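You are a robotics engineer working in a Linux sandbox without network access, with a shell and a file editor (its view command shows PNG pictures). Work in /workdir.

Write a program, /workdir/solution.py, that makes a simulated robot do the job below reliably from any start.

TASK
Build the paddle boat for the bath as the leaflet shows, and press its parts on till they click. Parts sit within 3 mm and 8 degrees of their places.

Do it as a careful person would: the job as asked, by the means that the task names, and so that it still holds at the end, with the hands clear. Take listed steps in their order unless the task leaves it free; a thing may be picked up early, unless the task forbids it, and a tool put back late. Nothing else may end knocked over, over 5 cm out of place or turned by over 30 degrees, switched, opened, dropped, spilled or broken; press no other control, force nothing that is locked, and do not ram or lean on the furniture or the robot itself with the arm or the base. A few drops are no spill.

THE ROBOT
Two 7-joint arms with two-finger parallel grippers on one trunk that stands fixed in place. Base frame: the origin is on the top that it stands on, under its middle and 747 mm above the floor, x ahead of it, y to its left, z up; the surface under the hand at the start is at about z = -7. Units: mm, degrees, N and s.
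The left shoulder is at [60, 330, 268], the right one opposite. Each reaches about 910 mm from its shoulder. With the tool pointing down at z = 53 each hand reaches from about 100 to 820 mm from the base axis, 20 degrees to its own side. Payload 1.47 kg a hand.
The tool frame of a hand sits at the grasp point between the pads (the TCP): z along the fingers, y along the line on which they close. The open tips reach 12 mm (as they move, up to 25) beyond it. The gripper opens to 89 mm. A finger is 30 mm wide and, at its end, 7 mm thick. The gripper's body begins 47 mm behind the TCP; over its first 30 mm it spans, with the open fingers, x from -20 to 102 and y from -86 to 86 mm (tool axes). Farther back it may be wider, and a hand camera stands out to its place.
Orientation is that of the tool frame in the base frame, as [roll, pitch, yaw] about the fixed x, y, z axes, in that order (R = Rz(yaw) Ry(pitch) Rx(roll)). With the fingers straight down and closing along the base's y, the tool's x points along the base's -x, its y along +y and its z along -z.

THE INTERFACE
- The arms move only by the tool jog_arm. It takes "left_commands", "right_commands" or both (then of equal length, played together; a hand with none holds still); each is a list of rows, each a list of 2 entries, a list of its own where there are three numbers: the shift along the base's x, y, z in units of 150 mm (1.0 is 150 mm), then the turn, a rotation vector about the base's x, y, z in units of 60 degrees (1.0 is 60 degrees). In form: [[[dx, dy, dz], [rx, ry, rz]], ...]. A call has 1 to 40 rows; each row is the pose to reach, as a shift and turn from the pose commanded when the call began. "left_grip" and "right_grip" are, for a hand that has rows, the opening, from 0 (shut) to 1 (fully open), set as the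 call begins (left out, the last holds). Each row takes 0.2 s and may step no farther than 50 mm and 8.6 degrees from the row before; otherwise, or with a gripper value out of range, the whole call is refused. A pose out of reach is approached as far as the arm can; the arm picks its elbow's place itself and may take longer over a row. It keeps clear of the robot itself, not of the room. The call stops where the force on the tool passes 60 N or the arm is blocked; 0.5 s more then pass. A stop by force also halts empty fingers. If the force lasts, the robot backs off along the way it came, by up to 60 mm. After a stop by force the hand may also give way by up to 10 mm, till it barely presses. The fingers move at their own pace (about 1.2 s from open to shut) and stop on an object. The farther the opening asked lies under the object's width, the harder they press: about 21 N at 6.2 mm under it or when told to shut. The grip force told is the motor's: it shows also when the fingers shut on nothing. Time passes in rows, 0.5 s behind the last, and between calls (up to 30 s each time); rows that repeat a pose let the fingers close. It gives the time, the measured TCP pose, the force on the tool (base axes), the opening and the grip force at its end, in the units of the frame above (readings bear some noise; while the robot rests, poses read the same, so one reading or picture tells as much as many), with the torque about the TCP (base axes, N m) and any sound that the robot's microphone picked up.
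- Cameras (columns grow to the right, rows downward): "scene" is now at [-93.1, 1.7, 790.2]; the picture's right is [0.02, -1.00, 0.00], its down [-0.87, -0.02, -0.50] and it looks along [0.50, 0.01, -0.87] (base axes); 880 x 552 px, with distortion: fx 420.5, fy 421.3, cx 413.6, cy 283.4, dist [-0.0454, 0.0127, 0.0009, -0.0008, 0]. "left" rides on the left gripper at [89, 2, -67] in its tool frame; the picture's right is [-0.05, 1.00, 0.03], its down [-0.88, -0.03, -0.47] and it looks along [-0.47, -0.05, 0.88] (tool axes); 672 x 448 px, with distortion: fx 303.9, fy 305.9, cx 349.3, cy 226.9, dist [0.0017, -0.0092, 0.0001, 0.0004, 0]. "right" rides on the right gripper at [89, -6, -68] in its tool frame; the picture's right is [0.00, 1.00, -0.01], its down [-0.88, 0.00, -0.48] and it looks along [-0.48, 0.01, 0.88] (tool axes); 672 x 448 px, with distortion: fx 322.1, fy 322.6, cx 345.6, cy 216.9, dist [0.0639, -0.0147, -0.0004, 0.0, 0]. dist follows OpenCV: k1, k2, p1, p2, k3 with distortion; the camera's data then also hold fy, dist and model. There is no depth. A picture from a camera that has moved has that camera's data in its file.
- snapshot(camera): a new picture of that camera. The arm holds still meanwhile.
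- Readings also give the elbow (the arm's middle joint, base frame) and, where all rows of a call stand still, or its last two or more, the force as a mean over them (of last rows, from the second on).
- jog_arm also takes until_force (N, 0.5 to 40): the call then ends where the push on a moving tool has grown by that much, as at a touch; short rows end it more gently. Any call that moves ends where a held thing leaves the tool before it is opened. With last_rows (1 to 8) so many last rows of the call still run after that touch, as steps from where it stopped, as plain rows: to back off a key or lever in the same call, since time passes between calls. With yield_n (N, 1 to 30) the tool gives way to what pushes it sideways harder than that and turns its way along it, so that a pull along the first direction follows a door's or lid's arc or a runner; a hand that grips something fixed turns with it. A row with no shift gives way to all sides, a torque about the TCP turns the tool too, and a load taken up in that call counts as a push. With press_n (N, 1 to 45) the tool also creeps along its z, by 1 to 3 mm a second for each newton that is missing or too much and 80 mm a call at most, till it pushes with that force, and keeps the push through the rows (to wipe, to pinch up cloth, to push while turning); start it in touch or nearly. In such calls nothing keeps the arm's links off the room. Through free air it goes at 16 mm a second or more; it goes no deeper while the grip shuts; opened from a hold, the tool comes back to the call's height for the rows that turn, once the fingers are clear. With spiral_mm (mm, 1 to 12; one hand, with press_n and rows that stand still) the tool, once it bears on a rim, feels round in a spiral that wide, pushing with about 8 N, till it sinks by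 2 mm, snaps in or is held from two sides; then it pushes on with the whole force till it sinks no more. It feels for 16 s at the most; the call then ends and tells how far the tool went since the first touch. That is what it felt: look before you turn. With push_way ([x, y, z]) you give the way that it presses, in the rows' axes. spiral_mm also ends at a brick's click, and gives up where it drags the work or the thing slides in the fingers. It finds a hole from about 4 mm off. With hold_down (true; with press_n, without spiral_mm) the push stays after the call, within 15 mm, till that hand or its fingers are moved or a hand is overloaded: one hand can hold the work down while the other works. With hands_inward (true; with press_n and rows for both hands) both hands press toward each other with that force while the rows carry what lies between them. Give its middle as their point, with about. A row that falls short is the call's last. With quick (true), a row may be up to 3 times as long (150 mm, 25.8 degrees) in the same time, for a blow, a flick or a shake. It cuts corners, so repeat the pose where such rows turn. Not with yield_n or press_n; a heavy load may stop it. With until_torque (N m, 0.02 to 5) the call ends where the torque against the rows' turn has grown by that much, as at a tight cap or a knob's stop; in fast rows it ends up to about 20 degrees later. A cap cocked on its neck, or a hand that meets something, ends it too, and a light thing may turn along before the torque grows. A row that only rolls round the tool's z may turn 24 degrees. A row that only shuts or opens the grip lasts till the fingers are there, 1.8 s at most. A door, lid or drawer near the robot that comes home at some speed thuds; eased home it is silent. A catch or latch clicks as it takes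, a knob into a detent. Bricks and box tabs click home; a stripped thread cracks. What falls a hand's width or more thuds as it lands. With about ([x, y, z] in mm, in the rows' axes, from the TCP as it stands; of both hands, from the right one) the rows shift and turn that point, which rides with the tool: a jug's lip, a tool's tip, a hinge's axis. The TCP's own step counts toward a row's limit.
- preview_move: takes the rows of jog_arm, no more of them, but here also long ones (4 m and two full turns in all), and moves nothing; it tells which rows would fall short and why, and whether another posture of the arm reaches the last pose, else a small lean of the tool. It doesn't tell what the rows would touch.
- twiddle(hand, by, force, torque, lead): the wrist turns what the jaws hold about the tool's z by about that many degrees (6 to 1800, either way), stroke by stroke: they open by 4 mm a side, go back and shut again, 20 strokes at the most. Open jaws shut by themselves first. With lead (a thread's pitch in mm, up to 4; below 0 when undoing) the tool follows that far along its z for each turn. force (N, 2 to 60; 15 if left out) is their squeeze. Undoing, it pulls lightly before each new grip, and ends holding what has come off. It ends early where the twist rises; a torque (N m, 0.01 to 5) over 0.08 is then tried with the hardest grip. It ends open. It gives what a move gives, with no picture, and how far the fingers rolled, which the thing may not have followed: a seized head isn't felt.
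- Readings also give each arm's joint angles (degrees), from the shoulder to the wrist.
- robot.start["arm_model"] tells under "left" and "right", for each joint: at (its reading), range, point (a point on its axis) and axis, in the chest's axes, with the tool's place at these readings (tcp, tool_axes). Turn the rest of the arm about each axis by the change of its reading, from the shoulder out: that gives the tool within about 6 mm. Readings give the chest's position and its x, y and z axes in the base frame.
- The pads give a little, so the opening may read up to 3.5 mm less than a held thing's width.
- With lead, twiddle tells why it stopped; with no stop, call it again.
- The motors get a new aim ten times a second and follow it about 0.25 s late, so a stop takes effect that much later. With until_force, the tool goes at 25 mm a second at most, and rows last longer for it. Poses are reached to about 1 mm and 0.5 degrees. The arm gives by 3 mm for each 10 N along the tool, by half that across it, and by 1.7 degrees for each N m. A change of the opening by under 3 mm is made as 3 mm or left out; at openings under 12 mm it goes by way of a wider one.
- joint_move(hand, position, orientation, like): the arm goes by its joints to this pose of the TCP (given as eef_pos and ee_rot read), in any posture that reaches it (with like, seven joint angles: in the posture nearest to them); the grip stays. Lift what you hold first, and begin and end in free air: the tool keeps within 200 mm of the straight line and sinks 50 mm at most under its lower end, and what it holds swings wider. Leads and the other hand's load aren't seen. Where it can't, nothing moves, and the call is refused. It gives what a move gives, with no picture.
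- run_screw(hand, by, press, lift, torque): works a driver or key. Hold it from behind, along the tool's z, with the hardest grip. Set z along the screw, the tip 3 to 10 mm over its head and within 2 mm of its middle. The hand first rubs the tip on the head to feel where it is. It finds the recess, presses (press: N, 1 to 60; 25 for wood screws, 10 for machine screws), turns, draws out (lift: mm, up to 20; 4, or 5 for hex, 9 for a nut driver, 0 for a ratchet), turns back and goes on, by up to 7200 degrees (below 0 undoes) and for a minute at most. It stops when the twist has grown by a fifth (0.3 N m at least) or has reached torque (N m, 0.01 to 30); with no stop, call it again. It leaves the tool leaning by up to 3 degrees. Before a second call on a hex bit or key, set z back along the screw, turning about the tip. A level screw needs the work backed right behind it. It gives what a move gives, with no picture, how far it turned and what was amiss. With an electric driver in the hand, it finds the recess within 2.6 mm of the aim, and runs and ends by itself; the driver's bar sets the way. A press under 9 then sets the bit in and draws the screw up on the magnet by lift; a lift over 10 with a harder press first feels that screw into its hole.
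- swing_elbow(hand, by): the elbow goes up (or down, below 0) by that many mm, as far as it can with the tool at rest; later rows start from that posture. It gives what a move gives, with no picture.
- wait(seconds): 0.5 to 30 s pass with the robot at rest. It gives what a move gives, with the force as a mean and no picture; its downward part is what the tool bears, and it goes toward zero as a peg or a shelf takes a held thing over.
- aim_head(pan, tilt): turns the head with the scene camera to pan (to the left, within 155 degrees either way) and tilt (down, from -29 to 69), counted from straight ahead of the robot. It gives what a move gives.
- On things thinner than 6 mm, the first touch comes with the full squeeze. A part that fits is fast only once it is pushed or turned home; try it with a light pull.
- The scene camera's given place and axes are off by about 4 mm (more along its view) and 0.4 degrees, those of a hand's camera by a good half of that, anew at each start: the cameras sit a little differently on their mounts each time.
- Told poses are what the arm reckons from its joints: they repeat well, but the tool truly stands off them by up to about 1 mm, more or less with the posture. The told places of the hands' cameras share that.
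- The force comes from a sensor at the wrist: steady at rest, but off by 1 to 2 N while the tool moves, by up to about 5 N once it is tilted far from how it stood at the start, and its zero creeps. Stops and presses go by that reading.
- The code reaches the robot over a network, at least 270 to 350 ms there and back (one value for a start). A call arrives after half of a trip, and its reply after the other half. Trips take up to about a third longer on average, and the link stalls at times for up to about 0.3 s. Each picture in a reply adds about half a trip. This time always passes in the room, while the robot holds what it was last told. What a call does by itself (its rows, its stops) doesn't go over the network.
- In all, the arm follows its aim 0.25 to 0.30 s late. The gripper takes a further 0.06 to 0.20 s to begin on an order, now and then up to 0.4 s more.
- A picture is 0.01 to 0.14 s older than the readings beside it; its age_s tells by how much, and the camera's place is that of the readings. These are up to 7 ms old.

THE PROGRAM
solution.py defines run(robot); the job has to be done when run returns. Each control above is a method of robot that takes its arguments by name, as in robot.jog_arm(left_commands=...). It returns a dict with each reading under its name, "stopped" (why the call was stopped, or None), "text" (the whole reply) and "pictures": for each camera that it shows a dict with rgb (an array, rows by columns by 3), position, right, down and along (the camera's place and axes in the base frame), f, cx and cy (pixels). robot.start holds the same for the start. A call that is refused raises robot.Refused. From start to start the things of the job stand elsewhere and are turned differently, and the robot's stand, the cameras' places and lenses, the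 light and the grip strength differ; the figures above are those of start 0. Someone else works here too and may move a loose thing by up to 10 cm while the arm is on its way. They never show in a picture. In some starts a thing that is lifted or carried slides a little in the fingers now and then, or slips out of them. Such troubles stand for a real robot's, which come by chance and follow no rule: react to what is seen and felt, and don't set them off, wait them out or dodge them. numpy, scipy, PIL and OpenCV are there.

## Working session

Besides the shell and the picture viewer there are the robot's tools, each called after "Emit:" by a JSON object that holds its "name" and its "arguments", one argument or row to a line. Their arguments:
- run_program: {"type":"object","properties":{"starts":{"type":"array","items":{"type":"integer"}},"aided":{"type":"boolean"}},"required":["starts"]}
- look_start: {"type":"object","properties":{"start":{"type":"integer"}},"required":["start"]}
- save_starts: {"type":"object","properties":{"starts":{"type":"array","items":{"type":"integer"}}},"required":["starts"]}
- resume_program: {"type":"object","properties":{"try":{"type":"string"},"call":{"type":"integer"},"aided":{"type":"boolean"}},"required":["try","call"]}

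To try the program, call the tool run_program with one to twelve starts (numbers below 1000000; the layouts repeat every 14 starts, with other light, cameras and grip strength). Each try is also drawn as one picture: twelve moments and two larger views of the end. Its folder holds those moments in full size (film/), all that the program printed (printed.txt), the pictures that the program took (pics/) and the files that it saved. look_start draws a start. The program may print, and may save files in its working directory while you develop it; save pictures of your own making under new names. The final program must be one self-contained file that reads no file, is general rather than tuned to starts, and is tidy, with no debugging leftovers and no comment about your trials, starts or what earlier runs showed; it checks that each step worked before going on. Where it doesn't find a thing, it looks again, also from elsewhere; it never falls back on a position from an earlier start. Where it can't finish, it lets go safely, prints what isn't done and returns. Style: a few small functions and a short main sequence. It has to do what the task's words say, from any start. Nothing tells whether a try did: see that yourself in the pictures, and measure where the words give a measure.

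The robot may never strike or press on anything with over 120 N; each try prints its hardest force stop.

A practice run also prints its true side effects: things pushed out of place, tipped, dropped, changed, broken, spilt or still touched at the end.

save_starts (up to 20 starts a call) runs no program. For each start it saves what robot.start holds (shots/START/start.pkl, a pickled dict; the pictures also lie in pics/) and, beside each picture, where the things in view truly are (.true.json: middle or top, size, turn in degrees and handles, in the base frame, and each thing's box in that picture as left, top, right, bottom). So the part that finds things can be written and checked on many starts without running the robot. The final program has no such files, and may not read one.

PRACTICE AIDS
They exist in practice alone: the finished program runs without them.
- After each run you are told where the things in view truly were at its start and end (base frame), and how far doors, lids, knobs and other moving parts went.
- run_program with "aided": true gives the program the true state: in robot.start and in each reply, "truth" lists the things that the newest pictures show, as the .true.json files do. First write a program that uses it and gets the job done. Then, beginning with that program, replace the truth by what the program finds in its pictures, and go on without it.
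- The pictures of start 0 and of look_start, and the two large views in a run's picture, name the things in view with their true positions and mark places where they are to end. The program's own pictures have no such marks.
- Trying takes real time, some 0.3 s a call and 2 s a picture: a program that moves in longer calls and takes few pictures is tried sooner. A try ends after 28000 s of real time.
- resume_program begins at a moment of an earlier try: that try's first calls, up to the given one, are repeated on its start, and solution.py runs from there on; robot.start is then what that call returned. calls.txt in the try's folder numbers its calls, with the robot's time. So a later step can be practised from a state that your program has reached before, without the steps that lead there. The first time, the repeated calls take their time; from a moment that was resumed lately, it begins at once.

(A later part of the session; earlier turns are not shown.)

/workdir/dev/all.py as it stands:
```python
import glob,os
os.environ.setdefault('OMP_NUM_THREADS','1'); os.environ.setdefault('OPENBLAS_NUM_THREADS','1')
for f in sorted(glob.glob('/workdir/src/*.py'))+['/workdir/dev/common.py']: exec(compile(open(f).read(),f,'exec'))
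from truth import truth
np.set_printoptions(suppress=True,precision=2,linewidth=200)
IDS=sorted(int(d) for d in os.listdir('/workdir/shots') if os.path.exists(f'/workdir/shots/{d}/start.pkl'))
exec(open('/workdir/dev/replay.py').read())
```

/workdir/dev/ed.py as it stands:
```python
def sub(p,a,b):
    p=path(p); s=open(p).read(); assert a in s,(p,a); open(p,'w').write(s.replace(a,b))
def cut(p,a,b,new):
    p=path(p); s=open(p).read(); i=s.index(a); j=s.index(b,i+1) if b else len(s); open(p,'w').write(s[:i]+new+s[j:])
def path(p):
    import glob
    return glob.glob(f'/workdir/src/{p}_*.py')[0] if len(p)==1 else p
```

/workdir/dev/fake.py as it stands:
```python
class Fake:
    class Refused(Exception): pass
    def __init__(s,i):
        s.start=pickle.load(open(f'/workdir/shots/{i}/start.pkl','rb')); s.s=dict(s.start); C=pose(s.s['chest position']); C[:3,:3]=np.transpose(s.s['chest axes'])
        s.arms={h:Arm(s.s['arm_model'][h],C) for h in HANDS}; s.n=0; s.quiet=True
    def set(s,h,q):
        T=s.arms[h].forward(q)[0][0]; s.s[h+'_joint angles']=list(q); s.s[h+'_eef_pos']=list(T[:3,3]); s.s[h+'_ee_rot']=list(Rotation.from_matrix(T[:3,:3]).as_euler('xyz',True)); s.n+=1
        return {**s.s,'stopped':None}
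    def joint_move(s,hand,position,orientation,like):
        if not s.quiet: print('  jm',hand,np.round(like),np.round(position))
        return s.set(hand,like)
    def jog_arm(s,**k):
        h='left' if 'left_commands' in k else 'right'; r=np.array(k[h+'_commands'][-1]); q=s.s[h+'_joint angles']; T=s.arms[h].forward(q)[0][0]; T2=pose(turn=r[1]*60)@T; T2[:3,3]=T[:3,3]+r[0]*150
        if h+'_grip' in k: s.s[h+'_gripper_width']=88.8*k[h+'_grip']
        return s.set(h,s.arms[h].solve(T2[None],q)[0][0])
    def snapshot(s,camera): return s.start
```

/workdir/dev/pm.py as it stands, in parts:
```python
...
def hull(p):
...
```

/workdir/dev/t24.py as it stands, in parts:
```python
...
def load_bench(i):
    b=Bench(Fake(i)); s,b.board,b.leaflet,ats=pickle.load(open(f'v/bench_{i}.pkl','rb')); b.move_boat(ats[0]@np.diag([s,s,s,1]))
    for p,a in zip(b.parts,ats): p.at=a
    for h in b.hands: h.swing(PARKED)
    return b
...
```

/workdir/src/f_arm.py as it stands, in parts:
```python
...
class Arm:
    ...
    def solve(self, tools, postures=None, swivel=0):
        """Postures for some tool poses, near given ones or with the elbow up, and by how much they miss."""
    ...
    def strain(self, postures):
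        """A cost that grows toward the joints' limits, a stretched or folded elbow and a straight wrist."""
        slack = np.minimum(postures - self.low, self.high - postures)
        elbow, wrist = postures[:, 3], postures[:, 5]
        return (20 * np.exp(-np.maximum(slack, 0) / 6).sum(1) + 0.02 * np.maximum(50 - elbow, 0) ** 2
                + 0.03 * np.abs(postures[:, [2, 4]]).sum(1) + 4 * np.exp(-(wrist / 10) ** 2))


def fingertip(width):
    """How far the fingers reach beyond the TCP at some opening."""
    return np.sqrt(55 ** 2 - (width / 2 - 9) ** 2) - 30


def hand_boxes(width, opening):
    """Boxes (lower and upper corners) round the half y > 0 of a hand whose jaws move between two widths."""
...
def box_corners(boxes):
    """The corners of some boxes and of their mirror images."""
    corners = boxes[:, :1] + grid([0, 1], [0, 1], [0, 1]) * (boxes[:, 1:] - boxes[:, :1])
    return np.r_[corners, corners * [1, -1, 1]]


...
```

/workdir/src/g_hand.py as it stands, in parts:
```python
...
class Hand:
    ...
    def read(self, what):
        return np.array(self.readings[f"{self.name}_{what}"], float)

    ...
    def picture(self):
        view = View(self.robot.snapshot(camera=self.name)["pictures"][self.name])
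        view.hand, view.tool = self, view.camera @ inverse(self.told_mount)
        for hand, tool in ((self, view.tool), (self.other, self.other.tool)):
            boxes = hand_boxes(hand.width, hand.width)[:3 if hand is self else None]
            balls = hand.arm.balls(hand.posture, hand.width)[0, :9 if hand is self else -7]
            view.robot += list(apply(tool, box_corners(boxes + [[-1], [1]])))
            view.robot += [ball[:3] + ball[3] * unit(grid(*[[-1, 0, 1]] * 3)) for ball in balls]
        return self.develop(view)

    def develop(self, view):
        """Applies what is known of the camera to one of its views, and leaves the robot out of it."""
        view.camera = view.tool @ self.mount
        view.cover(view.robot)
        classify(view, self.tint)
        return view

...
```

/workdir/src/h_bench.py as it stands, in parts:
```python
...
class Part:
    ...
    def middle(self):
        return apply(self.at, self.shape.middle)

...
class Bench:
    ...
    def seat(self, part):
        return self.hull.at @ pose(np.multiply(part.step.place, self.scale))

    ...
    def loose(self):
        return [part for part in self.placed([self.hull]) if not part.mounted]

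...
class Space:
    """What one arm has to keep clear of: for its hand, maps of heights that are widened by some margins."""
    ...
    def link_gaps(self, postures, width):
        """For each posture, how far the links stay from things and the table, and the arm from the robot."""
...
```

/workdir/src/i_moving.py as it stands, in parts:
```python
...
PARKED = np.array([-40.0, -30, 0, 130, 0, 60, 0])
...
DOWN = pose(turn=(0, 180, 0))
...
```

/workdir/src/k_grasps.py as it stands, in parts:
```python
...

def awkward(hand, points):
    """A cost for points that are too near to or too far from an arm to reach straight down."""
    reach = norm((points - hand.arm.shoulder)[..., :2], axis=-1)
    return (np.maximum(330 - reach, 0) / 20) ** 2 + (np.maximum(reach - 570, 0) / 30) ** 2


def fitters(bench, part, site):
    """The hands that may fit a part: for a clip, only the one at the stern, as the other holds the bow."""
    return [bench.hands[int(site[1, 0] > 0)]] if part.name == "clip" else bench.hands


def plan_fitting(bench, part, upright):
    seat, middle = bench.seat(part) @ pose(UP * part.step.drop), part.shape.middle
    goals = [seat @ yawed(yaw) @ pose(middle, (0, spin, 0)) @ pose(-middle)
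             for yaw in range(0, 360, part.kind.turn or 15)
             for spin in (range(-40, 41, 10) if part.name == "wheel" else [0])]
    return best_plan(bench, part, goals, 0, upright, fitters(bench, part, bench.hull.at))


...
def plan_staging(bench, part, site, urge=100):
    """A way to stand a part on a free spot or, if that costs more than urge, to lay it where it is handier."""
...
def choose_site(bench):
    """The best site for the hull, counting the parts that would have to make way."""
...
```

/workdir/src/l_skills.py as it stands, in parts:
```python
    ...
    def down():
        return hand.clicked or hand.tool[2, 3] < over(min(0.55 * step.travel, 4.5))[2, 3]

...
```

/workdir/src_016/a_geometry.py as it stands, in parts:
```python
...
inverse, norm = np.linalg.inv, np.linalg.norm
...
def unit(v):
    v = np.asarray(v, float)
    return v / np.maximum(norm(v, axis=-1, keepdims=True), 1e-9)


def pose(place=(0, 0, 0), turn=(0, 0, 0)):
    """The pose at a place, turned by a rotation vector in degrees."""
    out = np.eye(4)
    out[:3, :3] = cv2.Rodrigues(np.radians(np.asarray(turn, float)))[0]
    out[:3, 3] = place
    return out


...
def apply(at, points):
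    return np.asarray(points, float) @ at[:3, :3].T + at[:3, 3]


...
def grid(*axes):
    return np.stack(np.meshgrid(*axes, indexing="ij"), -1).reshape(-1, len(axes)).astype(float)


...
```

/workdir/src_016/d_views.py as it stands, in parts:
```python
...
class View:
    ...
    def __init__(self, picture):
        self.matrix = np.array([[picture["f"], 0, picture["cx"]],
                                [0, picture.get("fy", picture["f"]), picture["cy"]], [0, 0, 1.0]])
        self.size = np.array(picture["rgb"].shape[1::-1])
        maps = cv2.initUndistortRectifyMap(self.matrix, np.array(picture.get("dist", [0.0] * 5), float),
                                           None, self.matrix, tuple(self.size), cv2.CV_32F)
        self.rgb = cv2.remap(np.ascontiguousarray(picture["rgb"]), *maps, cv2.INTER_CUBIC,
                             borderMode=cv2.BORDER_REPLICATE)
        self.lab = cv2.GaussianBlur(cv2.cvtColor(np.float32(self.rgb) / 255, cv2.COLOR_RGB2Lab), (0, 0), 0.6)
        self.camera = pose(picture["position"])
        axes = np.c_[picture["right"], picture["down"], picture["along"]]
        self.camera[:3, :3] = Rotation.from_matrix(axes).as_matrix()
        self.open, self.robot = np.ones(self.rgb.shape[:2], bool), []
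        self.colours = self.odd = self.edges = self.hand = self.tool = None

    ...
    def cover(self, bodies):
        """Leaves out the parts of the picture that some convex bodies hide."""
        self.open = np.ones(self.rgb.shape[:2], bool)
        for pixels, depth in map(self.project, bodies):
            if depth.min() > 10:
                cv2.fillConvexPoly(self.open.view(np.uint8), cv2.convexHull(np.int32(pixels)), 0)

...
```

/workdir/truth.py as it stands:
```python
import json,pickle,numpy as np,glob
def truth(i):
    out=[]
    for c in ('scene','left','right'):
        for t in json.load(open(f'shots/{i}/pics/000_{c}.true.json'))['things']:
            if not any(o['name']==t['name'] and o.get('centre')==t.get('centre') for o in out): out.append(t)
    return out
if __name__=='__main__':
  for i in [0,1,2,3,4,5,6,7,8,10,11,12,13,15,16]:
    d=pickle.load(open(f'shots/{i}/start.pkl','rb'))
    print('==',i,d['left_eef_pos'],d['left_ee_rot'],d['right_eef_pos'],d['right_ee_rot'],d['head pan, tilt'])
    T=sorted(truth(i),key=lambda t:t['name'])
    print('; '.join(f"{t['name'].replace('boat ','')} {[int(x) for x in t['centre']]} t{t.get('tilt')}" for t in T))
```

```bash
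cd /workdir && cat src/l_*.py; cat dev/t24.py dev/t50.py dev/trace.py dev/tail_all.py
```

```text
# ---------------------------------------------------------------- keeping track

def locate_boat(bench):
    """Measures the boat's pose anew, after a wider look if it has gone."""
    for distance in (330, 400, 470):
        if fit_boat(bench, look_round(bench, bench.hull.middle, 230, 2)):
            return
        with suppress(Failed):
            at = find_boat(bench, look_round(bench, bench.hull.middle, distance, 2), 0)
            at[2, 3] = bench.ground(at[:3, 3])
            bench.move_boat(at)
    raise Failed("the boat is not to be found")


def locate(bench, part):
    """Looks at a loose part and its neighbours from two sides, and searches for any that have gone."""
    for attempt in range(4):
        if part.at is None:
            find_parts(bench, sweep(bench, 240 + 40 * attempt), 0.47 - 0.03 * attempt)
            continue
        place, known = np.r_[part.middle[:2], bench.board[2, 3] + 15], len(bench.placed())
        views = look_round(bench, place, 200, 2)
        for other in bench.loose():
            if norm((other.middle - place)[:2]) < 110:
                settle(bench, views, other)
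        seen = part.at is not None
        if len(bench.placed()) < known:
            find_parts(bench, views + look_round(bench, place, 330, 2), 0.47)
        if seen:
            return
    raise Failed(f"the {part.name} is not to be found")


def follow_held(hand, view):
    """Notes where a view shows the held part, which may have slid in the fingers."""
    part, at = hand.held, view.tool @ inverse(hand.grasp)
    frame = pose(at[:3, 3] - view.tool[:3, 3]) @ view.tool
    now, share = fit([view], part.shape, at, (1, 0.3, 0, 0, 0, 2 * (part.kind.turn == 360), 0), frame=frame,
                     spans=(9, 6, 4, 2, 2), focus=np.zeros(3))
    if share < 0.45 or apart(at, now)[0] > 2.5:
        now, share = fit([view], part.shape, at, (2, 0.5, 3, 1, 5, 1, 0), frame=view.tool @ pose(UP * 15),
                         spans=(20, 16, 12, 8, 5, 3, 2, 2))
    if share < 0.35:
        raise Failed(f"the {part.name} has slid in the fingers")
    hand.grasp = inverse(now) @ view.tool


def take_aim(bench, hand):
    """Notes where a new picture shows the held part and the boat; tells whether it shows the boat."""
    part, view = hand.held, hand.picture()
    follow_held(hand, view)
    view.cover([*view.robot, apply(view.tool @ inverse(hand.grasp), part.shape.corners)])
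    return fit_boat(bench, [view], focus=part.step.place)


def check_seated(bench, part, views):
    """Looks whether a part sits in its place, and from other sides too if some views leave a doubt."""
    match = refine(views, part.shape, part.at, bench.things([part]), (1, 1, 1, 0, 0, 0, 0))
    if match.share < 0.4 or apart(match.at, part.at)[0] > 3:
        if len(views) > 1:
            raise Failed(f"the {part.name} isn't in its place")
        check_seated(bench, part, look_round(bench, part.middle, 200, 3))


# ---------------------------------------------------------------- handling

def lower(hand, tool):
    """A guarded move down to a tool pose."""
    hand.glide(tool, step=5, until_force=6)
    if apart(hand.tool, tool)[0] > 3.5:
        raise Failed("something is in the way")


def come_down(hand, tool):
    lower(hand, hand.arm.drawn_back(tool))
    lower(hand, tool)


def check_grip(hand, width):
    if abs(hand.width - width) > 4:
        raise Failed("the fingers don't hold the part")


def lift(hand):
    hand.glide(hand.arm.drawn_back(hand.tool))
    hand.jog(UP * HOVER)


def let_go(hand, opening):
    """Opens the fingers, notes where the part was left, and draws the hand up."""
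    if hand.held:
        hand.held.at, hand.held = hand.tool @ inverse(hand.grasp), None
    hand.jog(opening=opening)
    lift(hand)
    hand.jog(opening=FULL_OPENING)


def grip_part(bench, part, plan):
    """Goes over a part, makes sure that it is still there, and shuts the fingers on it."""
    hand, grip = plan.hand, inverse(part.at) @ plan.pick.tool
    park(bench, hand.other)
    travel(bench, hand, plan.pick.above)
    match = refine([hand.picture()], part.shape, part.at, bench.things([part]), (1, 1, 0, 0, 0, 0, 0))
    if match.share < 0.3:
        raise Failed(f"the {part.name} has moved")
    try:
        hand.jog(opening=plan.pick.opening)
        come_down(hand, match.at @ grip)
        slip, twist = between(np.eye(4), inverse(match.at @ grip) @ hand.tool)
        hand.jog(opening=0)
        check_grip(hand, plan.width)
    except Failed:
        let_go(hand, plan.pick.opening)
        raise
    hand.held, hand.grasp, part.at = part, grip @ pose(slip * [1, 0, 1], twist * [0, 1, 0]), None


def put_back(bench, plan):
    """Returns a held part to where it was taken, unless it has slipped out."""
    hand = plan.hand
    hand.jog(UP * np.clip(plan.place.tool[2, 3] + HOVER - hand.tool[2, 3], 0, HOVER))
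    if hand.width > 5:
        with suppress(Failed):
            park(bench, hand.other)
            travel(bench, hand, plan.pick.above)
        hand.jog(UP * (plan.pick.tool[2, 3] - hand.tool[2, 3]), step=5, until_force=4)
    let_go(hand, plan.pick.opening)


@contextmanager
def holding(bench, part, plan):
    """Takes a part over its goal; puts it back if something fails while it is held."""
    if plan.cost == np.inf:
        raise Failed(f"no way to take the {part.name}")
    grip_part(bench, part, plan)
    try:
        lift(plan.hand)
        check_grip(plan.hand, plan.width)
        travel(bench, plan.hand, plan.place.above)
        check_grip(plan.hand, plan.width)
        yield plan.hand
    finally:
        if plan.hand.held:
            put_back(bench, plan)


def carry(bench, part, plan):
    """Takes a part to another place on the board."""
    with holding(bench, part, plan) as hand:
        follow_held(hand, hand.picture())
        come_down(hand, pose(UP * -0.5) @ plan.goal @ hand.grasp)
        let_go(hand, plan.place.opening)


def press(hand, most):
    """Pushes down harder and harder, against the arm's drift, till a click or a force; gives the way back."""
    start, rest, total = hand.tool, hand.force, np.zeros((2, 3))
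    while not hand.clicked and (push := hand.force - rest)[2] < most and (depth := -total[0, 2]) < 50:
        stride = min(2 + 0.6 * depth, 7, (most + 3 - push[2]) * (depth + 1) / max(push[2], 1))
        shift, turn = between(hand.tool, start)
        move = (total + [shift + 0.15 * push, turn]) * (depth + stride) / max(depth, 2) - total
        move[0, 2] = -stride
        total += move
        if hand.jog(*move):
            return 0 * total
    return between(pose(start[:3, 3] + total[0], total[1]) @ pose(-start[:3, 3]) @ start, hand.tool)


def slide_on(bench, hand, goal):
    """Aims the held part at a pose in its seat, and feels for the place at which it slides on."""
    def over(height):
        return pose(UP * height) @ bench.seat(hand.held) @ goal @ hand.grasp

    def down():
        return hand.clicked or hand.tool[2, 3] < over(min(0.55 * step.travel, 4.5))[2, 3]

    step, hand.clicked = hand.held.step, False
    for nudge in np.r_[[(0, 0)], 1.3 * circle([0, 180, 90, 270]), 2 * circle([45, 225, 135, 315])]:
        lower(hand, over(step.travel + 10))
        take_aim(bench, hand)
        aside = pose(hand.tool[:3, :2] @ nudge * [1, 1, 0])
        hand.glide(aside @ over(step.travel + 3), step=5)
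        hand.glide(aside @ over(0), step=1.5, until_force=4)
        if not (down() or step.drop):
            hand.jog(press_n=8, spiral_mm=3, push_way=[0, 0, -1])
        if down():
            return
        hand.jog(UP * (over(step.travel + 6)[2, 3] - hand.tool[2, 3]))
    raise Failed(f"the {step.name} doesn't slide on")


def plan_touch(bench, hand, other_posture, point):
    """The cost, the tool pose and the posture above it for holding shut fingertips just over a point of the boat."""
    ways = grid([-2.5, 0, 2.5], [-2.5, 0, 2.5], [fingertip(0) + 4], range(0, 360, 30))
    tools = np.array([bench.hull.at @ pose(point + way[:3]) @ yawed(way[3]) @ DOWN for way in ways])
    stops = visits(Space(bench, hand, other_posture), tools, 0, (0, 0))
    costs = stops.cost + 3 * norm(ways[:, :2], axis=1) + 0.1 * norm((stops.above - hand.posture) * JOINT_SWEEP, axis=1)
    return costs.min(), hand, tools[costs.argmin()], stops.above[costs.argmin()]


@contextmanager
def pressing(bench, hands, point, force):
    """Pushes the shut fingers of one of some hands down on a point of the boat, till a click or a force."""
    cost, hand, tool, above = least(
        plan_touch(bench, hand, PARKED if hand.other in hands else hand.other.posture, point) for hand in hands)
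    if cost == np.inf:
        raise Failed("no way to press on the boat")
    if hand.other in hands:
        park(bench, hand.other)
    hand.jog(opening=0)
    travel(bench, hand, above)
    hand.clicked, way_back = False, ()
    try:
        lower(hand, tool)
        hand.jog(UP * -8, step=1.5, until_force=3)
        way_back = press(hand, force)
        yield hand
    finally:
        hand.jog(*way_back)
        hand.jog(UP * HOVER)
        hand.jog(opening=FULL_OPENING)


def press_home(bench, part):
    """Presses on the top of a part that stands on its seat till it clicks."""
    top = part.shape.dust[norm(part.shape.dust[:, :2], axis=1) < 2, 2].max()
    point = np.multiply(part.step.place, bench.scale) + UP * top
    with pressing(bench, fitters(bench, part, bench.hull.at), point, 49) as hand:
        if not hand.clicked:
            raise Failed(f"the {part.name} doesn't click")


def fit_on(bench, part, plan):
    """Takes a part to its seat and presses it home if it has a catch; for a clip, with the bow held down."""
    goal = inverse(bench.seat(part)) @ plan.goal
    with holding(bench, part, plan) as hand:
        if not take_aim(bench, hand):
            raise Failed("the boat has moved")
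        with pressing(bench, [hand.other], FOREDECK * bench.scale, 15) if part.name == "clip" else nullcontext():
            slide_on(bench, hand, goal)
            if not part.step.drop:
                hand.jog(*press(hand, 9))
            let_go(hand, plan.place.opening)
            views = [hand.picture()]
            fit_boat(bench, views, focus=part.step.place)
            part.at = bench.seat(part) @ pose(UP * -part.step.drop) @ goal
            if part.step.drop:
                check_seated(bench, part, views)
            elif not hand.clicked:
                press_home(bench, part)
    part.mounted = True


# ---------------------------------------------------------------- the job

def place_hull(bench):
    """Clears a site that suits both hands and puts the hull there."""
    site = choose_site(bench)
    for part in bench.loose():
        if crowding(bench, part, site) > 0:
            locate(bench, part)
            carry(bench, part, plan_staging(bench, part, site))
    carry(bench, bench.hull, best_plan(bench, bench.hull, [site]))
    measure_hull(bench, look_round(bench, bench.hull.middle, 215, 3))


def feel_level(bench):
    """Corrects the height of the hull and the board by a touch on the deck."""
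    with pressing(bench, bench.hands, FOREDECK * bench.scale, 3) as hand:
        rise = hand.tool[2, 3] - fingertip(0) + PAD_GIVE - apply(bench.hull.at, FOREDECK * bench.scale)[2]
    if abs(rise) > 4:
        raise Failed("the deck isn't where it was seen")
    bench.board, bench.hull.at = pose(UP * rise) @ bench.board, pose(UP * rise) @ bench.hull.at


def mount(bench, part):
    """Stands a part up within reach, if need be, and fits it."""
    for moves in range(4):
        locate(bench, part)
        aslant = part.name == "flag" or moves > 1
        plan = plan_fitting(bench, part, 25 if aslant else 6) if aslant or lean(part.at) < 50 else NO_PLAN
        if plan.cost > 30:
            staging = plan_staging(bench, part, bench.hull.at, 85 + 150 * moves)
            if plan.cost >= staging.cost + 25 + 50 * moves:
                carry(bench, part, staging)
                continue
        return fit_on(bench, part, plan)
    raise Failed(f"the {part.name} can't be brought within reach")


def persist(bench, step, *arguments):
    """Tries a step several times, each time after a new look at the boat and in a somewhat other way."""
    for bench.restless in range(0, 30, 5):
        try:
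            if bench.restless and step is not survey:
                locate_boat(bench)
            return step(bench, *arguments)
        except Failed as failure:
            reason = failure
    raise reason


def run(robot):
    bench = Bench(robot)
    try:
        for step in (survey, place_hull, feel_level):
            persist(bench, step)
        for part in bench.parts[1:]:
            persist(bench, mount, part)
    except Failed as failure:
        print(f"Stopped: {failure}. Not fitted:", ", ".join(p.name for p in bench.parts[1:] if not p.mounted))
    for hand in bench.hands:
        with suppress(Failed):
            park(bench, hand)
exec(open('/workdir/dev/all.py').read()); exec(open('dev/fake.py').read())
def load_bench(i):
    b=Bench(Fake(i)); s,b.board,b.leaflet,ats=pickle.load(open(f'v/bench_{i}.pkl','rb')); b.move_boat(ats[0]@np.diag([s,s,s,1]))
    for p,a in zip(b.parts,ats): p.at=a
    for h in b.hands: h.swing(PARKED)
    return b
def do(b,p,plan,tag,t0):
    if plan.cost==np.inf: return f'{p.name} {tag} NONE'
    s=f"{p.name[:6]}{tag} {plan.hand.name[0]}{plan.cost:.0f}({plan.pick.cost:.0f},{plan.place.cost:.0f}) {lean(-plan.pick.tool):.0f}/{lean(-plan.place.tool):.0f}"+(f" {time.time()-t0:.0f}s" if time.time()-t0>8 else '')
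    try:
        h=plan.hand; park(b,h.other); travel(b,h,plan.pick.above); h.jog(opening=plan.width); h.held,h.grasp=p,inverse(p.at)@plan.pick.tool; p.at=None; travel(b,h,plan.place.above)
    except Failed as e: s+=' ROUTE!'+str(bool(h.held)); sp=Space(b,h,h.other.posture); print(h.posture,sp.leeway(np.linspace(np.r_[60,plan.pick.above[1:]],plan.pick.above,12),h.width),plan.pick.above,plan.pick.tool[:3,3]); h.swing(plan.place.above)
    h.held=None; p.at=plan.goal; h.jog(opening=88.8)
    return s
if __name__=='__main__':
  for i in map(int,sys.argv[1:]):
    b=load_bench(i); t0=T0=time.time(); site=choose_site(b); out=[f'== {i} site {site[:2,3].round()} {np.degrees(np.arctan2(site[1,0],site[0,0])):.0f} {time.time()-t0:.0f}s']
    zone=apply(site,grid(range(-140,141,20),range(-60,61,20),[0]))
    for p in b.loose():
        if crowding(b,p,site)>0: t0=time.time(); out.append(do(b,p,plan_staging(b,p,site),'~',t0))
    t0=time.time(); out.append(do(b,b.hull,best_plan(b,b.hull,[site]),'',t0)); b.hull.at=site
    for p in b.parts[1:]:
        hands=b.hands if p.name!='clip' else [b.hands[int(site[1,0]>0)]]
        for k in range(4):
            t0=time.time(); A=p.name=='flag' or k>1; plan=plan_fitting(b,p,25 if A else 6) if A or lean(p.at)<50 else NO_PLAN
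            if plan.cost>30:
                st=plan_staging(b,p,site,85+150*k)
                if plan.cost>=st.cost+25+50*k:
                    out.append(do(b,p,st,'~'+(f'[{plan.cost:.0f}]' if plan.cost<1e9 else ''),t0))
                    if st.cost==np.inf: break
                    continue
            out.append(do(b,p,plan,'',t0)); break
        p.at=b.seat(p); p.mounted=True
    print('; '.join(out),round(time.time()-T0),flush=True)
exec(open('dev/all.py').read())
b,v=view_at('017_start19',738); cv2.imwrite('v/a.png',np.hstack([v.rgb,v.rgb*v.open[...,None]])[...,::-1])
S=pickle.load(open('runs/017_start19/states.pkl','rb')); print(list(S))
restore(b,'017_start19',840); p=b.parts[-1]; print(p.at,b.hull.at,b.scale,[q.name for q in b.loose()])
t0=time.time(); pl=plan_fitting(b,p,25); print('fit',pl.cost)
standing,costs=free_poses(b,p,b.hull.at,[pose()]); print(costs.min(),np.unique(standing[:,:2,3].round(-1),axis=0)[::6])
for dz in (0,5):
  for hold in p.kind.holds:
    for h in b.hands:
        g,c=grasps(b,p,hold,standing[0]); pk=visits(Space(b,h,PARKED,[p]),p.at@g,hold.width*b.scale) if len(g) else None
        pl=plan_with(b,h,p,hold,pose(UP*dz)@standing,costs,25); print(dz,hold.width,h.name,len(g),pk and np.isfinite(pk.cost).sum(),pl.cost, pk and np.unique(np.degrees(np.arccos(-g[np.isfinite(pk.cost),2,2])).round()))


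import sys, traceback
np.set_printoptions(suppress=True, precision=1, linewidth=200)
TRACE = open('trace.txt', 'w'); REC = []
NAMES={'boat hull':'hull','ballast block':'ballast','paddle wheel':'wheel','life ring':'ring','boat cabin':'cabin','axle clip':'clip','deck vent':'vent','wheelhouse':'wheelhouse','smokestack':'stack','wheelhouse roof':'roof','smokestack crown':'crown','duck captain':'duck','boat mast':'mast','boat flag':'flag'}
def note(*a):
    print(len(REC[0].log), *a, file=TRACE, flush=True)
def after(name, tell):
    f = globals()[name]
    def g(*a, **k):
        r = f(*a, **k); tell(r, *a, **k); return r
    globals()[name] = g
def before(name, tell):
    f = globals()[name]
    def g(*a, **k):
        tell(*a, **k); return f(*a, **k)
    globals()[name] = g
def off(name, shape, at):
    T = next((r.get('truth', []) for n, a, r in REC[0].log[::-1] if n == 'snapshot'), [])
    c = apply(at, shape.middle * [name != 'duck', 1, 1]); ts = [t for t in T if NAMES.get(t['name']) == name and 'centre' in t]
    if not ts: return ''
    t = min(ts, key=lambda t: norm(c - t['centre'])); return f"err {c - t['centre']} lean {lean(at):.0f}/{t.get('tilt')}"
def told_refine(r, views, shape, at, *a, **k):
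    who = sys._getframe(2).f_code.co_name
    if who in ('grip_part', 'fit_boat', 'settle', 'check_seated'):
        name = next((p.name for p in BENCH[0].parts if p.shape is shape), 'hull'); shape = BENCH[0].hull.shape if name == 'hull' else shape
        d, t = between(at, r.at @ np.diag([1 / norm(r.at[:3, 0])] * 3 + [1]))
        if who != 'settle' or r.share < 0.55 or norm(d) > 1.5: note('  ', who, name, f'{r.share:.2f}', d, t, off(name, shape, r.at))
after('refine', told_refine)
def told_fit(r, views, shape, at, *a, **k):
    who = sys._getframe(3).f_code.co_name
    if who in ('follow_held', 'take_aim'):
        name = next((p.name for p in BENCH[0].parts if p.shape is shape), '?'); m = pose(shape.middle); d, t = between(at @ m, r[0] @ m); T = views[0].tool[:3, :3]
        note('  ', who, name, f'{r[1]:.2f}', d @ T, t @ T, off(name, shape, at))
after('fit', told_fit)
def told_take(b, p, plan):
    note('TAKE', p.name, plan.hand.name, f'cost {plan.cost:.0f} ({plan.pick.cost:.0f},{plan.place.cost:.0f}) lean {lean(-plan.pick.tool):.0f}/{lean(-plan.place.tool):.0f} w {plan.width:.1f}', p.middle, f'L{lean(p.at):.0f} ->', plan.goal[:3, 3], f'L{lean(plan.goal):.0f}', 't', plan.hand.readings['t'])
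before('grip_part', told_take)
before('check_grip', lambda h, w: abs(h.width - w) > 1.5 and note('   width', h.width))
def told_aim(r, b, h):
    f = sys._getframe(2)
    if f.f_code.co_name == 'slide_on': note('   aim', f.f_locals['over'](0)[:3, 3], r)
after('take_aim', told_aim)
def told_boat(r, views, shape, at, *a, **k):
    if sys._getframe(2).f_code.co_name == 'fit_boat':
        d, t = between(at, r[0] @ np.diag([1 / norm(r[0][:3, 0])] * 3 + [1])); note('   fit_boat', f'{r[1]:.2f}', d, t, off('hull', BENCH[0].hull.shape, r[0]))
after('fit', told_boat)
_jog = Hand.jog
def jog(s, shift=(0, 0, 0), turn=(0, 0, 0), **k):
    r = _jog(s, shift, turn, **k); who = [f.name for f in traceback.extract_stack()[-4:]]
    heard = REC[0].log[-1][2].get('heard')
    if 'press_n' in k: note('SPIRAL', s.tool[:3, 3], s.force, REC[0].log[-1][2]['t'] - REC[0].log[-2][2]['t'], heard or '', repr(REC[0].log[-1][2]['text'].split('t: ')[0][:400]))
    elif r or heard or 'press' in who or ('slide_on' in who and 'until_force' in k): note('     jog', s.name[0], np.array(shift), np.array(turn), '->', s.tool[:3, 3], 'F', s.force, s.width, heard or '', (r or '')[:40])
    return r
Hand.jog = jog
BENCH = []; FAILS = []; LIMIT = [99]
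_init = Bench.__init__
def init(s, robot):
    _init(s, robot); BENCH[:] = [s]
Bench.__init__ = init
def fail_init(s, text):
    note('FAILED', text, [f.name for f in traceback.extract_stack()[-5:-1] if f.name != 'g']); Exception.__init__(s, text)
    if 'no place' not in text: FAILS.append(text); print(len(REC[0].log), text[:80])
Failed.__init__ = fail_init
STATES = {}
def checkpoint(b, tag):
    note('CHECKPOINT', tag)
    STATES[len(REC[0].log)] = copy.deepcopy((b.scale, b.board, b.leaflet, [(p.at, p.mounted) for p in b.parts], [(h.told_mount, h.mount, h.tint) for h in b.hands]))
    pickle.dump(STATES, open('states.pkl', 'wb')); REC[0].save()
    if len(FAILS) >= LIMIT[0]: raise Enough()
class Enough(BaseException): pass
before('mount', lambda b, p: checkpoint(b, p.name))
before('press_home', lambda b, p: note('   HOME'))
after('feel_level', lambda r, b: note('   level', off('hull', b.hull.shape, b.hull.at)))
before('place_hull', lambda b: checkpoint(b, 'hull'))

def restore(robot, run, call):
    start, log = pickle.load(open(f'/workdir/runs/{run}/log.pkl', 'rb')); first = dict(start)
    for c, p in start['pictures'].items(): p['rgb'] = np.zeros((448, 672, 3), np.uint8)
    robot.start = first; b = Bench(robot)
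    for n, a, r in log[:call]:
        if n != 'snapshot' and not isinstance(r, str): b.hands[0].readings.update(r)
    robot.log[:] = log[:call]; pickle.dump((run, call), open('resumed.pkl', 'wb'))
    s, b.board, b.leaflet, parts, hands = pickle.load(open(f'/workdir/runs/{run}/states.pkl', 'rb'))[call]
    b.move_boat(parts[0][0] @ np.diag([s] * 3 + [1]))
    for p, (a, m) in zip(b.parts, parts): p.at, p.mounted = a, m
    for h, v in zip(b.hands, hands): h.told_mount, h.mount, h.tint = v
    return b
def traced(body, limit=99):
    def go(robot):
        robot = Recorder(robot); REC[:] = [robot]; LIMIT[0] = limit; t0 = time.time()
        try:
            body(robot)
        except Enough:
            print('enough')
        finally:
            robot.save(); print('wall', round(time.time() - t0), 'cpu', round(time.process_time()))
    return go
run = traced(run, 7)
```

```bash
cd /workdir && nproc && free -g && cp -r src src_018 && python3 - <<'E'
exec(open('dev/ed.py').read())
sub('l',"""    part, at = hand.held, view.tool @ inverse(hand.grasp)
    frame =""","""    part, at = hand.held, view.tool @ inverse(hand.grasp)
    view.cover(view.fingers)
    frame =""")
sub('d',"self.open, self.robot = np.ones(self.rgb.shape[:2], bool), []","self.open, self.fingers, self.robot = np.ones(self.rgb.shape[:2], bool), [], []")
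cut('g',"        for hand, tool in ((self, view.tool)","        return self.develop(view)","""        own, other = (hand_boxes(hand.width, hand.width) + [[-1], [1]] for hand in (self, self.other))
        balls = np.r_[self.arm.balls(self.posture, 0)[0, :9], self.other.arm.balls(self.other.posture, 0)[0, :-7]]
        view.fingers = apply(view.tool, box_corners(own[:3]))
        view.robot = [*view.fingers, *apply(self.other.tool, box_corners(other)),
                      *(ball[:3] + ball[3] * unit(grid(*[[-1, 0, 1]] * 3)) for ball in balls)]
""")
sub('l',"point, 49)","point, 54)")
E
sed -n 66,80p src/g_hand.py
for i in "0 5" "6 7" "11 13"; do (OMP_NUM_THREADS=1 timeout 560 python3 dev/t24.py $i > "v/t24_${i// /_}.txt" 2>&1 &) ; done; sleep 420; cat v/t24_0_5.txt v/t24_6_7.txt v/t24_11_13.txt
```

```text
2
               total        used        free      shared  buff/cache   available
Mem:               3           0           3           0           0           3
Swap:              0           0           0
        if stopped:
            raise Failed(f"the {self.name} arm is held up")

    def picture(self):
        view = View(self.robot.snapshot(camera=self.name)["pictures"][self.name])
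        view.hand, view.tool = self, view.camera @ inverse(self.told_mount)
        own, other = (hand_boxes(hand.width, hand.width) + [[-1], [1]] for hand in (self, self.other))
        balls = np.r_[self.arm.balls(self.posture, 0)[0, :9], self.other.arm.balls(self.other.posture, 0)[0, :-7]]
        view.fingers = apply(view.tool, box_corners(own[:3]))
        view.robot = [*view.fingers, *apply(self.other.tool, box_corners(other)),
                      *(ball[:3] + ball[3] * unit(grid(*[[-1, 0, 1]] * 3)) for ball in balls)]
        return self.develop(view)

    def develop(self, view):
        """Applies what is known of the camera to one of its views, and leaves the robot out of it."""
== 0 site [509.  34.] 120 3s; hull r5(0,0) 0/0; ballas r11(0,2) 1/0; cabin r5(0,0) 1/0; wheel~ l160(15,2) 61/61 23s; wheel l7(0,0) 0/0; clip~[45] l14(1,0) 2/0; clip r20(0,4) 0/0; clip~ r17(1,1) 10/10; clip r20(0,4) 0/0; vent~ l40(4,6) 13/70; vent l12(0,3) 0/0 17s; vent~ l86(50,0) 45/40 21s; vent l14(0,3) 0/0 16s; stack~ r34(8,4) 20/70; stack r10(2,0) 10/10 17s; wheelh l32(7,1) 16/20; ring r25(3,3) 0/0; crown r14(1,3) 0/0 12s; roof l26(12,1) 4/0; duck~ l80(38,4) 59/40; duck r11(0,3) 0/0; mast~ l53(15,0) 55/40; mast l6(0,0) 0/0 35s; flag l68(20,14) 31/60 17s 242
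[ 60.31  19.83   0.   103.75   0.    56.43 -29.7 ] [[-223.45 -223.45 -223.45  -41.42  116.31  267.56  342.66  320.58   22.81]
 [-198.53 -198.53 -198.53   20.02  116.31  241.76  342.66  320.58   22.81]
 [-103.49 -111.2  -130.02   31.34  116.31  219.71  342.66  320.58   22.81]
 [  36.9    32.55   13.73   -2.51  116.31  188.36  342.66  320.58   22.81]
 [  54.38   54.38   45.    -32.87  116.31  139.11  342.66  320.58   22.81]
 [  11.04    5.4     4.15  -53.74  116.31   80.69  342.66  320.58   22.81]
 [  -0.49   -2.06   -7.5   -54.46  116.31   15.39  342.66  301.93   22.81]
 [ -10.61  -11.58  -17.5   -86.23  116.31  -40.94  342.66  247.84   22.81]
 [  16.79   13.07   12.37  -82.79  116.31  -79.82  342.66  197.37   22.81]
 [  57.98   56.54   54.38  -44.94  116.31  -62.06  342.66  147.35   22.81]
 [-192.78 -198.43 -204.07  -12.85  116.31  -11.09  342.66   91.35   22.81]
 [  61.38   61.38   61.38   27.18  116.31   10.42  342.66   49.49   22.81]] [140.87  51.74 -44.85  93.12 -15.63  84.06 145.25] [  92.96 -146.19   28.05]
== 6 site [312. -81.] 90 13s; ballas~ r22(1,0) 10/10; crown~ l20(1,1) 0/0; hull r6(0,1) 10/10; ballas r12(0,3) 0/0; cabin l5(0,1) 0/0; wheel r11(0,4) 0/0; clip~[117] r46(2,2) 40/40; clip r25(0,7) 10/10; clip r26(3,6) 9/10; vent~ r33(4,3) 34/50; vent l13(0,3) 0/0 13s; vent~ r35(3,2) 48/40; vent l16(0,4) 0/0 13s; stack~ l81(43,1) 62/30 ROUTE!False; stack l6(0,0) 0/0 13s; wheelh~[72] r25(7,1) 41/40; wheelh l5(0,0) 0/0; ring l25(3,3) 1/0; crown l14(1,3) 0/0; roof r17(3,2) 8/0; duck~ r56(5,7) 69/30; duck r11(1,4) 0/0; mast~ r39(13,2) 35/60; mast r6(0,0) 0/0 29s; flag~ r87(1,1) 3/3 16s; flag r74(30,9) 49/40 198
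== 11 site [303. 156.] 60 6s; wheel~ l19(1,0) 10/10; hull l15(4,2) 30/30; ballas l15(2,4) 0/0; cabin l7(0,2) 0/0; wheel l8(0,1) 10/0; clip~[139] l82(34,13) 30/30; clip~ l59(12,12) 40/40; clip~ l59(12,12) 40/40; clip~ l59(12,12) 40/40; clip~[116] l41(11,7) 40/40; clip~ l37(7,7) 40/40; clip~ l37(7,7) 40/40; clip~ l37(7,7) 40/40; vent~ l45(8,0) 53/30; vent l16(1,6) 0/0 10s; vent~ l93(1,1) 3/3 19s; vent~ l29(4,1) 47/40; vent l15(0,4) 0/0 11s; stack~ l24(2,2) 30/60; stack l7(0,1) 0/0; wheelh l7(0,3) 1/0; ring l78(23,5) 29/30; crown l17(3,4) 0/0; roof l17(3,2) 10/0; duck~ l71(32,6) 28/70; duck l13(0,5) 0/0; mast~ l38(9,3) 34/60; mast r6(0,0) 0/0 30s; flag~ l92(2,1) 2/2 17s; flag r83(25,10) 70/20 201
```

```bash
cd /workdir && sleep 45; tail -n1 v/t24_0_5.txt v/t24_6_7.txt v/t24_11_13.txt; cat dev/fake.py dev/all.py
```

```text
==> v/t24_0_5.txt <==
== 5 site [370. 112.] 75 14s; clip~ r44(1,0) 1/0; duck~ l114(1,1) 1/1 31s; mast~ l56(13,3) 35/60; hull r9(3,0) 10/10; ballas l13(0,2) 1/0; cabin l5(0,0) 1/0; wheel r8(0,1) 0/0; clip r20(1,5) 2/0; clip r19(0,6) 0/0; vent~ l31(5,1) 43/40; vent l13(1,3) 0/0 12s; vent~ l89(40,16) 27/60 21s; vent l14(0,3) 0/0 11s; stack~ l29(5,1) 50/40; stack l6(0,0) 0/0 10s; wheelh l6(0,1) 1/0; ring l41(11,4) 9/10 9s; crown l16(2,2) 0/0; roof l14(1,1) 4/0; duck~ l56(8,4) 69/30; duck l11(1,4) 0/0; mast l6(0,0) 0/0 26s; flag~ l121(16,4) 31/31 17s; flag r58(15,7) 55/30 216

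==> v/t24_6_7.txt <==
== 7 site [311. 144.] 90 9s; wheel~ r8(0,0) 0/0; vent~ l40(6,4) 25/60; hull r12(3,4) 10/10; ballas l14(0,4) 1/0; cabin l8(2,1) 1/0; wheel r8(0,1) 0/0; clip~[88] l46(18,1) 40/40; clip r24(3,5) 0/0; clip r39(13,6) 17/0; vent l13(0,4) 0/0; vent~ l171(15,3) 14/14 18s; vent~ l58(17,7) 34/70; vent l17(0,7) 0/0; stack~ l29(9,0) 50/40; stack l6(0,1) 0/0 8s; wheelh l7(0,2) 5/0; ring l29(6,4) 0/0; crown l50(19,3) 20/20 11s; roof l15(1,3) 2/0; duck~ l96(1,1) 1/1 29s; duck~ l62(13,10) 29/70; duck l16(2,8) 0/0; mast~ l121(4,4) 26/26 41s; mast~ l54(6,4) 34/60; mast r6(0,0) 0/0 38s; flag~ l106(1,1) 2/2 16s; flag~ l116(30,1) 71/20; flag l12(0,4) 0/0 265

==> v/t24_11_13.txt <==
== 13 site [281. 132.] 90 19s; wheel~ l20(4,1) 10/10; clip~ r24(0,0) 1/0; hull r13(3,5) 10/10; ballas l19(2,5) 10/10; cabin l11(4,2) 1/0; wheel l8(1,0) 0/0; clip r18(0,4) 0/0; clip~ l92(54,1) 32/30; clip r19(0,4) 0/0; vent~ r42(10,4) 23/60; vent l15(1,4) 0/0 13s; vent~ l96(1,1) 2/2 19s; vent~ l30(5,2) 48/40; vent l14(1,4) 0/0 12s; stack~ l35(10,3) 19/70; stack l6(0,1) 0/0; wheelh l8(0,3) 2/0; ring l27(3,4) 1/0; crown l47(17,3) 19/20 12s; roof l18(1,2) 10/10; duck~ l58(15,3) 58/40; duck r11(0,4) 0/0; mast~ r99(1,0) 3/3 45s; mast~ r37(6,1) 63/40; mast r6(0,0) 0/0 39s; flag~ l92(1,0) 2/2 15s; flag~ r82(14,13) 71/20; flag r13(1,4) 0/0 266
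class Fake:
    class Refused(Exception): pass
    def __init__(s,i):
        s.start=pickle.load(open(f'/workdir/shots/{i}/start.pkl','rb')); s.s=dict(s.start); C=pose(s.s['chest position']); C[:3,:3]=np.transpose(s.s['chest axes'])
        s.arms={h:Arm(s.s['arm_model'][h],C) for h in HANDS}; s.n=0; s.quiet=True
    def set(s,h,q):
        T=s.arms[h].forward(q)[0][0]; s.s[h+'_joint angles']=list(q); s.s[h+'_eef_pos']=list(T[:3,3]); s.s[h+'_ee_rot']=list(Rotation.from_matrix(T[:3,:3]).as_euler('xyz',True)); s.n+=1
        return {**s.s,'stopped':None}
    def joint_move(s,hand,position,orientation,like):
        if not s.quiet: print('  jm',hand,np.round(like),np.round(position))
        return s.set(hand,like)
    def jog_arm(s,**k):
        h='left' if 'left_commands' in k else 'right'; r=np.array(k[h+'_commands'][-1]); q=s.s[h+'_joint angles']; T=s.arms[h].forward(q)[0][0]; T2=pose(turn=r[1]*60)@T; T2[:3,3]=T[:3,3]+r[0]*150
        if h+'_grip' in k: s.s[h+'_gripper_width']=88.8*k[h+'_grip']
        return s.set(h,s.arms[h].solve(T2[None],q)[0][0])
    def snapshot(s,camera): return s.start
import glob,os
os.environ.setdefault('OMP_NUM_THREADS','1'); os.environ.setdefault('OPENBLAS_NUM_THREADS','1')
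for f in sorted(glob.glob('/workdir/src/*.py'))+['/workdir/dev/common.py']: exec(compile(open(f).read(),f,'exec'))
from truth import truth
np.set_printoptions(suppress=True,precision=2,linewidth=200)
IDS=sorted(int(d) for d in os.listdir('/workdir/shots') if os.path.exists(f'/workdir/shots/{d}/start.pkl'))
exec(open('/workdir/dev/replay.py').read())
```

```bash
cd /workdir && python3 - <<'E'
exec(open('dev/ed.py').read())
cut('f','''        """A cost that grows toward the joints' limits''','def fingertip','''        """A cost that grows toward the joints' limits, behind the post, a stretched elbow and a straight wrist."""
        slack = np.minimum(postures - self.low, self.high - postures)
        inward, elbow, wrist = postures[:, [0, 3, 5]].T
        return (20 * np.exp(-np.maximum(slack, 0) / 6).sum(1) + 0.03 * np.abs(postures[:, [2, 4]]).sum(1)
                + 0.1 * np.maximum(inward - 100, 0) ** 2 + 0.02 * np.maximum(50 - elbow, 0) ** 2
                + 4 * np.exp(-(wrist / 10) ** 2))


''')
E
cat > dev/t51.py <<'E'
__name__='x'; exec(open('dev/t24.py').read())
b=load_bench(11); site=choose_site(b); print(b.board[:3,3],b.board[:2,0],b.leaflet[:3,3])
for p in b.loose(): print(p.name,p.middle.round())
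b.hull.at=site
for p in b.parts[1:4]: p.at=b.seat(p); p.mounted=True
p=b.parts[4]
for k in range(2):
    st=plan_staging(b,p,site); print(st.cost,st.hand.name,st.goal[:3,3]); p.at=st.goal
    h=b.hands[1]; sp=Space(b,h,PARKED,[p])
    T=pose(p.middle)@DOWN; q,m=h.arm.solve(T[None]); print(q,m,sp.link_gaps(q,20))
    print(plan_fitting(b,p,6).cost)
E
python3 dev/t51.py
```

```text
[319.12 394.12   6.23] [-0.06  0.98] [492.56 404.24   4.89]
ballast [182. 616.  22.]
cabin [345. 596.  26.]
wheel [327. 207.  34.]
clip [166. 343.  14.]
clip [167. 218.  13.]
vent [483. 216.  17.]
vent [417. 141.  16.]
stack [360. 727.  18.]
wheelhouse [282. 705.  22.]
ring [157. 440.  12.]
crown [450. 433.  14.]
roof [125. 670.  10.]
duck [333. 370.  19.]
mast [425.  93.  15.]
flag [384. 333.  14.]
81.91615173186658 left [220.29 284.74   6.23]
[[  75.38   47.23    0.     84.06   -0.     48.72 -104.62]] [0.] [[  0.15 115.71 -25.03 501.82  70.19]]
inf
58.89938306893812 left [220.29 284.74   6.23]
[[  75.38   47.23    0.     84.06   -0.     48.72 -104.62]] [0.] [[  0.15 115.71 -25.03 501.82  70.19]]
inf
```

```bash
cd /workdir && python3 - <<'E'
exec(open('dev/ed.py').read())
cut('k','def awkward','def fitters','''def awkward(hand, points):
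    """A cost for points that are too near to an arm, or too far from this one, to reach straight down."""
    reach, gap = (norm((points - each.arm.shoulder)[..., :2], axis=-1) for each in (hand, hand.other))
    return (np.maximum([(330 - reach) / 20, (reach - 570) / 30, (240 - gap) / 6], 0) ** 2).sum(0)


''')
E
python3 dev/t51.py | tail -6; (python3 dev/t24.py 11 6 > v/t24a.txt 2>&1 &); python3 dev/digest.py 017_start19 | tail -40
```

```text
109.54358730475919 left [470.16 121.58   6.23]
[[  47.75   42.62    0.     92.38   -0.     45.01 -132.25]] [0.] [[ 69.72 115.71 251.   442.65 354.12]]
28.199300863301463
64.22386384744146 right [467.59 165.85   6.23]
[[  50.58   48.53    0.     81.71   -0.     49.78 -129.42]] [0.] [[ 53.39 115.71 229.15 477.72 334.46]]
27.64013869488082
88 duck l171 2/2
111 mast l56 35/60
126 hull r8 10/10 STOP level[-0.2  0.4  0.6]
165 ballast l11 0/0 | (-0.1,0.2)z0.5 seen0.77
188 cabin l5 0/0 | (0.8,-0.2)z2.1 HOME snap52N [ 0.4 -0.1 -1.3]
226 wheel r7 0/0 | (-0.8,0.0)z-0.6 seen0.69
251 clip r20 0/0 | (-0.3,0.2)z0.5*
289 clip r14 10/10
308 clip r22 0/0 | (-0.2,-0.3)z0.5*
344 vent l30 43/40
363 vent l13 0/0 | (0.0,-0.4)z2.1 HOME snap17N [ 0.4 -0.5 -1.6]
398 vent l50 24/60
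418 vent l14 0/0 | (0.3,0.2)z1.4 snap13N z0.1
445 stack l30 51/40
463 stack l6 0/0 | (-0.3,-0.2)z0.6*
487 wheelhouse l6 0/0 | (0.5,0.1)z1.7 snap11N z0.4
515 ring l37 0/0 | (0.3,-0.1)z0.8 seen0.82
539 crown l15 0/0 | (0.6,-0.4)z2.6 HOME snap47N [-0.1 -0.4 -1.9] snap2N [-0.3 -0.1 -1.4]
580 roof l13 0/0 | (0.2,-0.7)z4.8 @[-0.9 -0.3  0.8]*
605 duck l115 28/70
624 duck l11 0/0 | (0.2,-0.2)z1.9 HOME snap28N [ 0.1  0.  -1.4]
662 mast l6 0/0 | (0.4,-0.1)z0.9 HOME snap26N [ 0.2  0.4 -1.5]
699 flag l134 30/30 !!it found no way there; nothing moved 
729 flag l174 40/40 !!the flag has slid in the fingers  STOP
756 flag l176 32/32
774 flag l311 1/1
792 flag l448 3/3
810 flag l601 2/2 !!the flag can't be brought within reach 
835 flag l152 13/13
852 flag l311 17/17
870 flag l446 7/7
888 flag l607 4/4 !!the flag can't be brought within reach 
913 flag l147 3/3
931 flag l316 14/14
949 flag l455 7/7
967 flag l596 4/4 !!the flag can't be brought within reach 
992 flag l154 9/9
1010 flag l317 4/4
1028 flag l450 12/12
1046 flag l618 32/32 STOP !!the flag can't be brought within reach 
```

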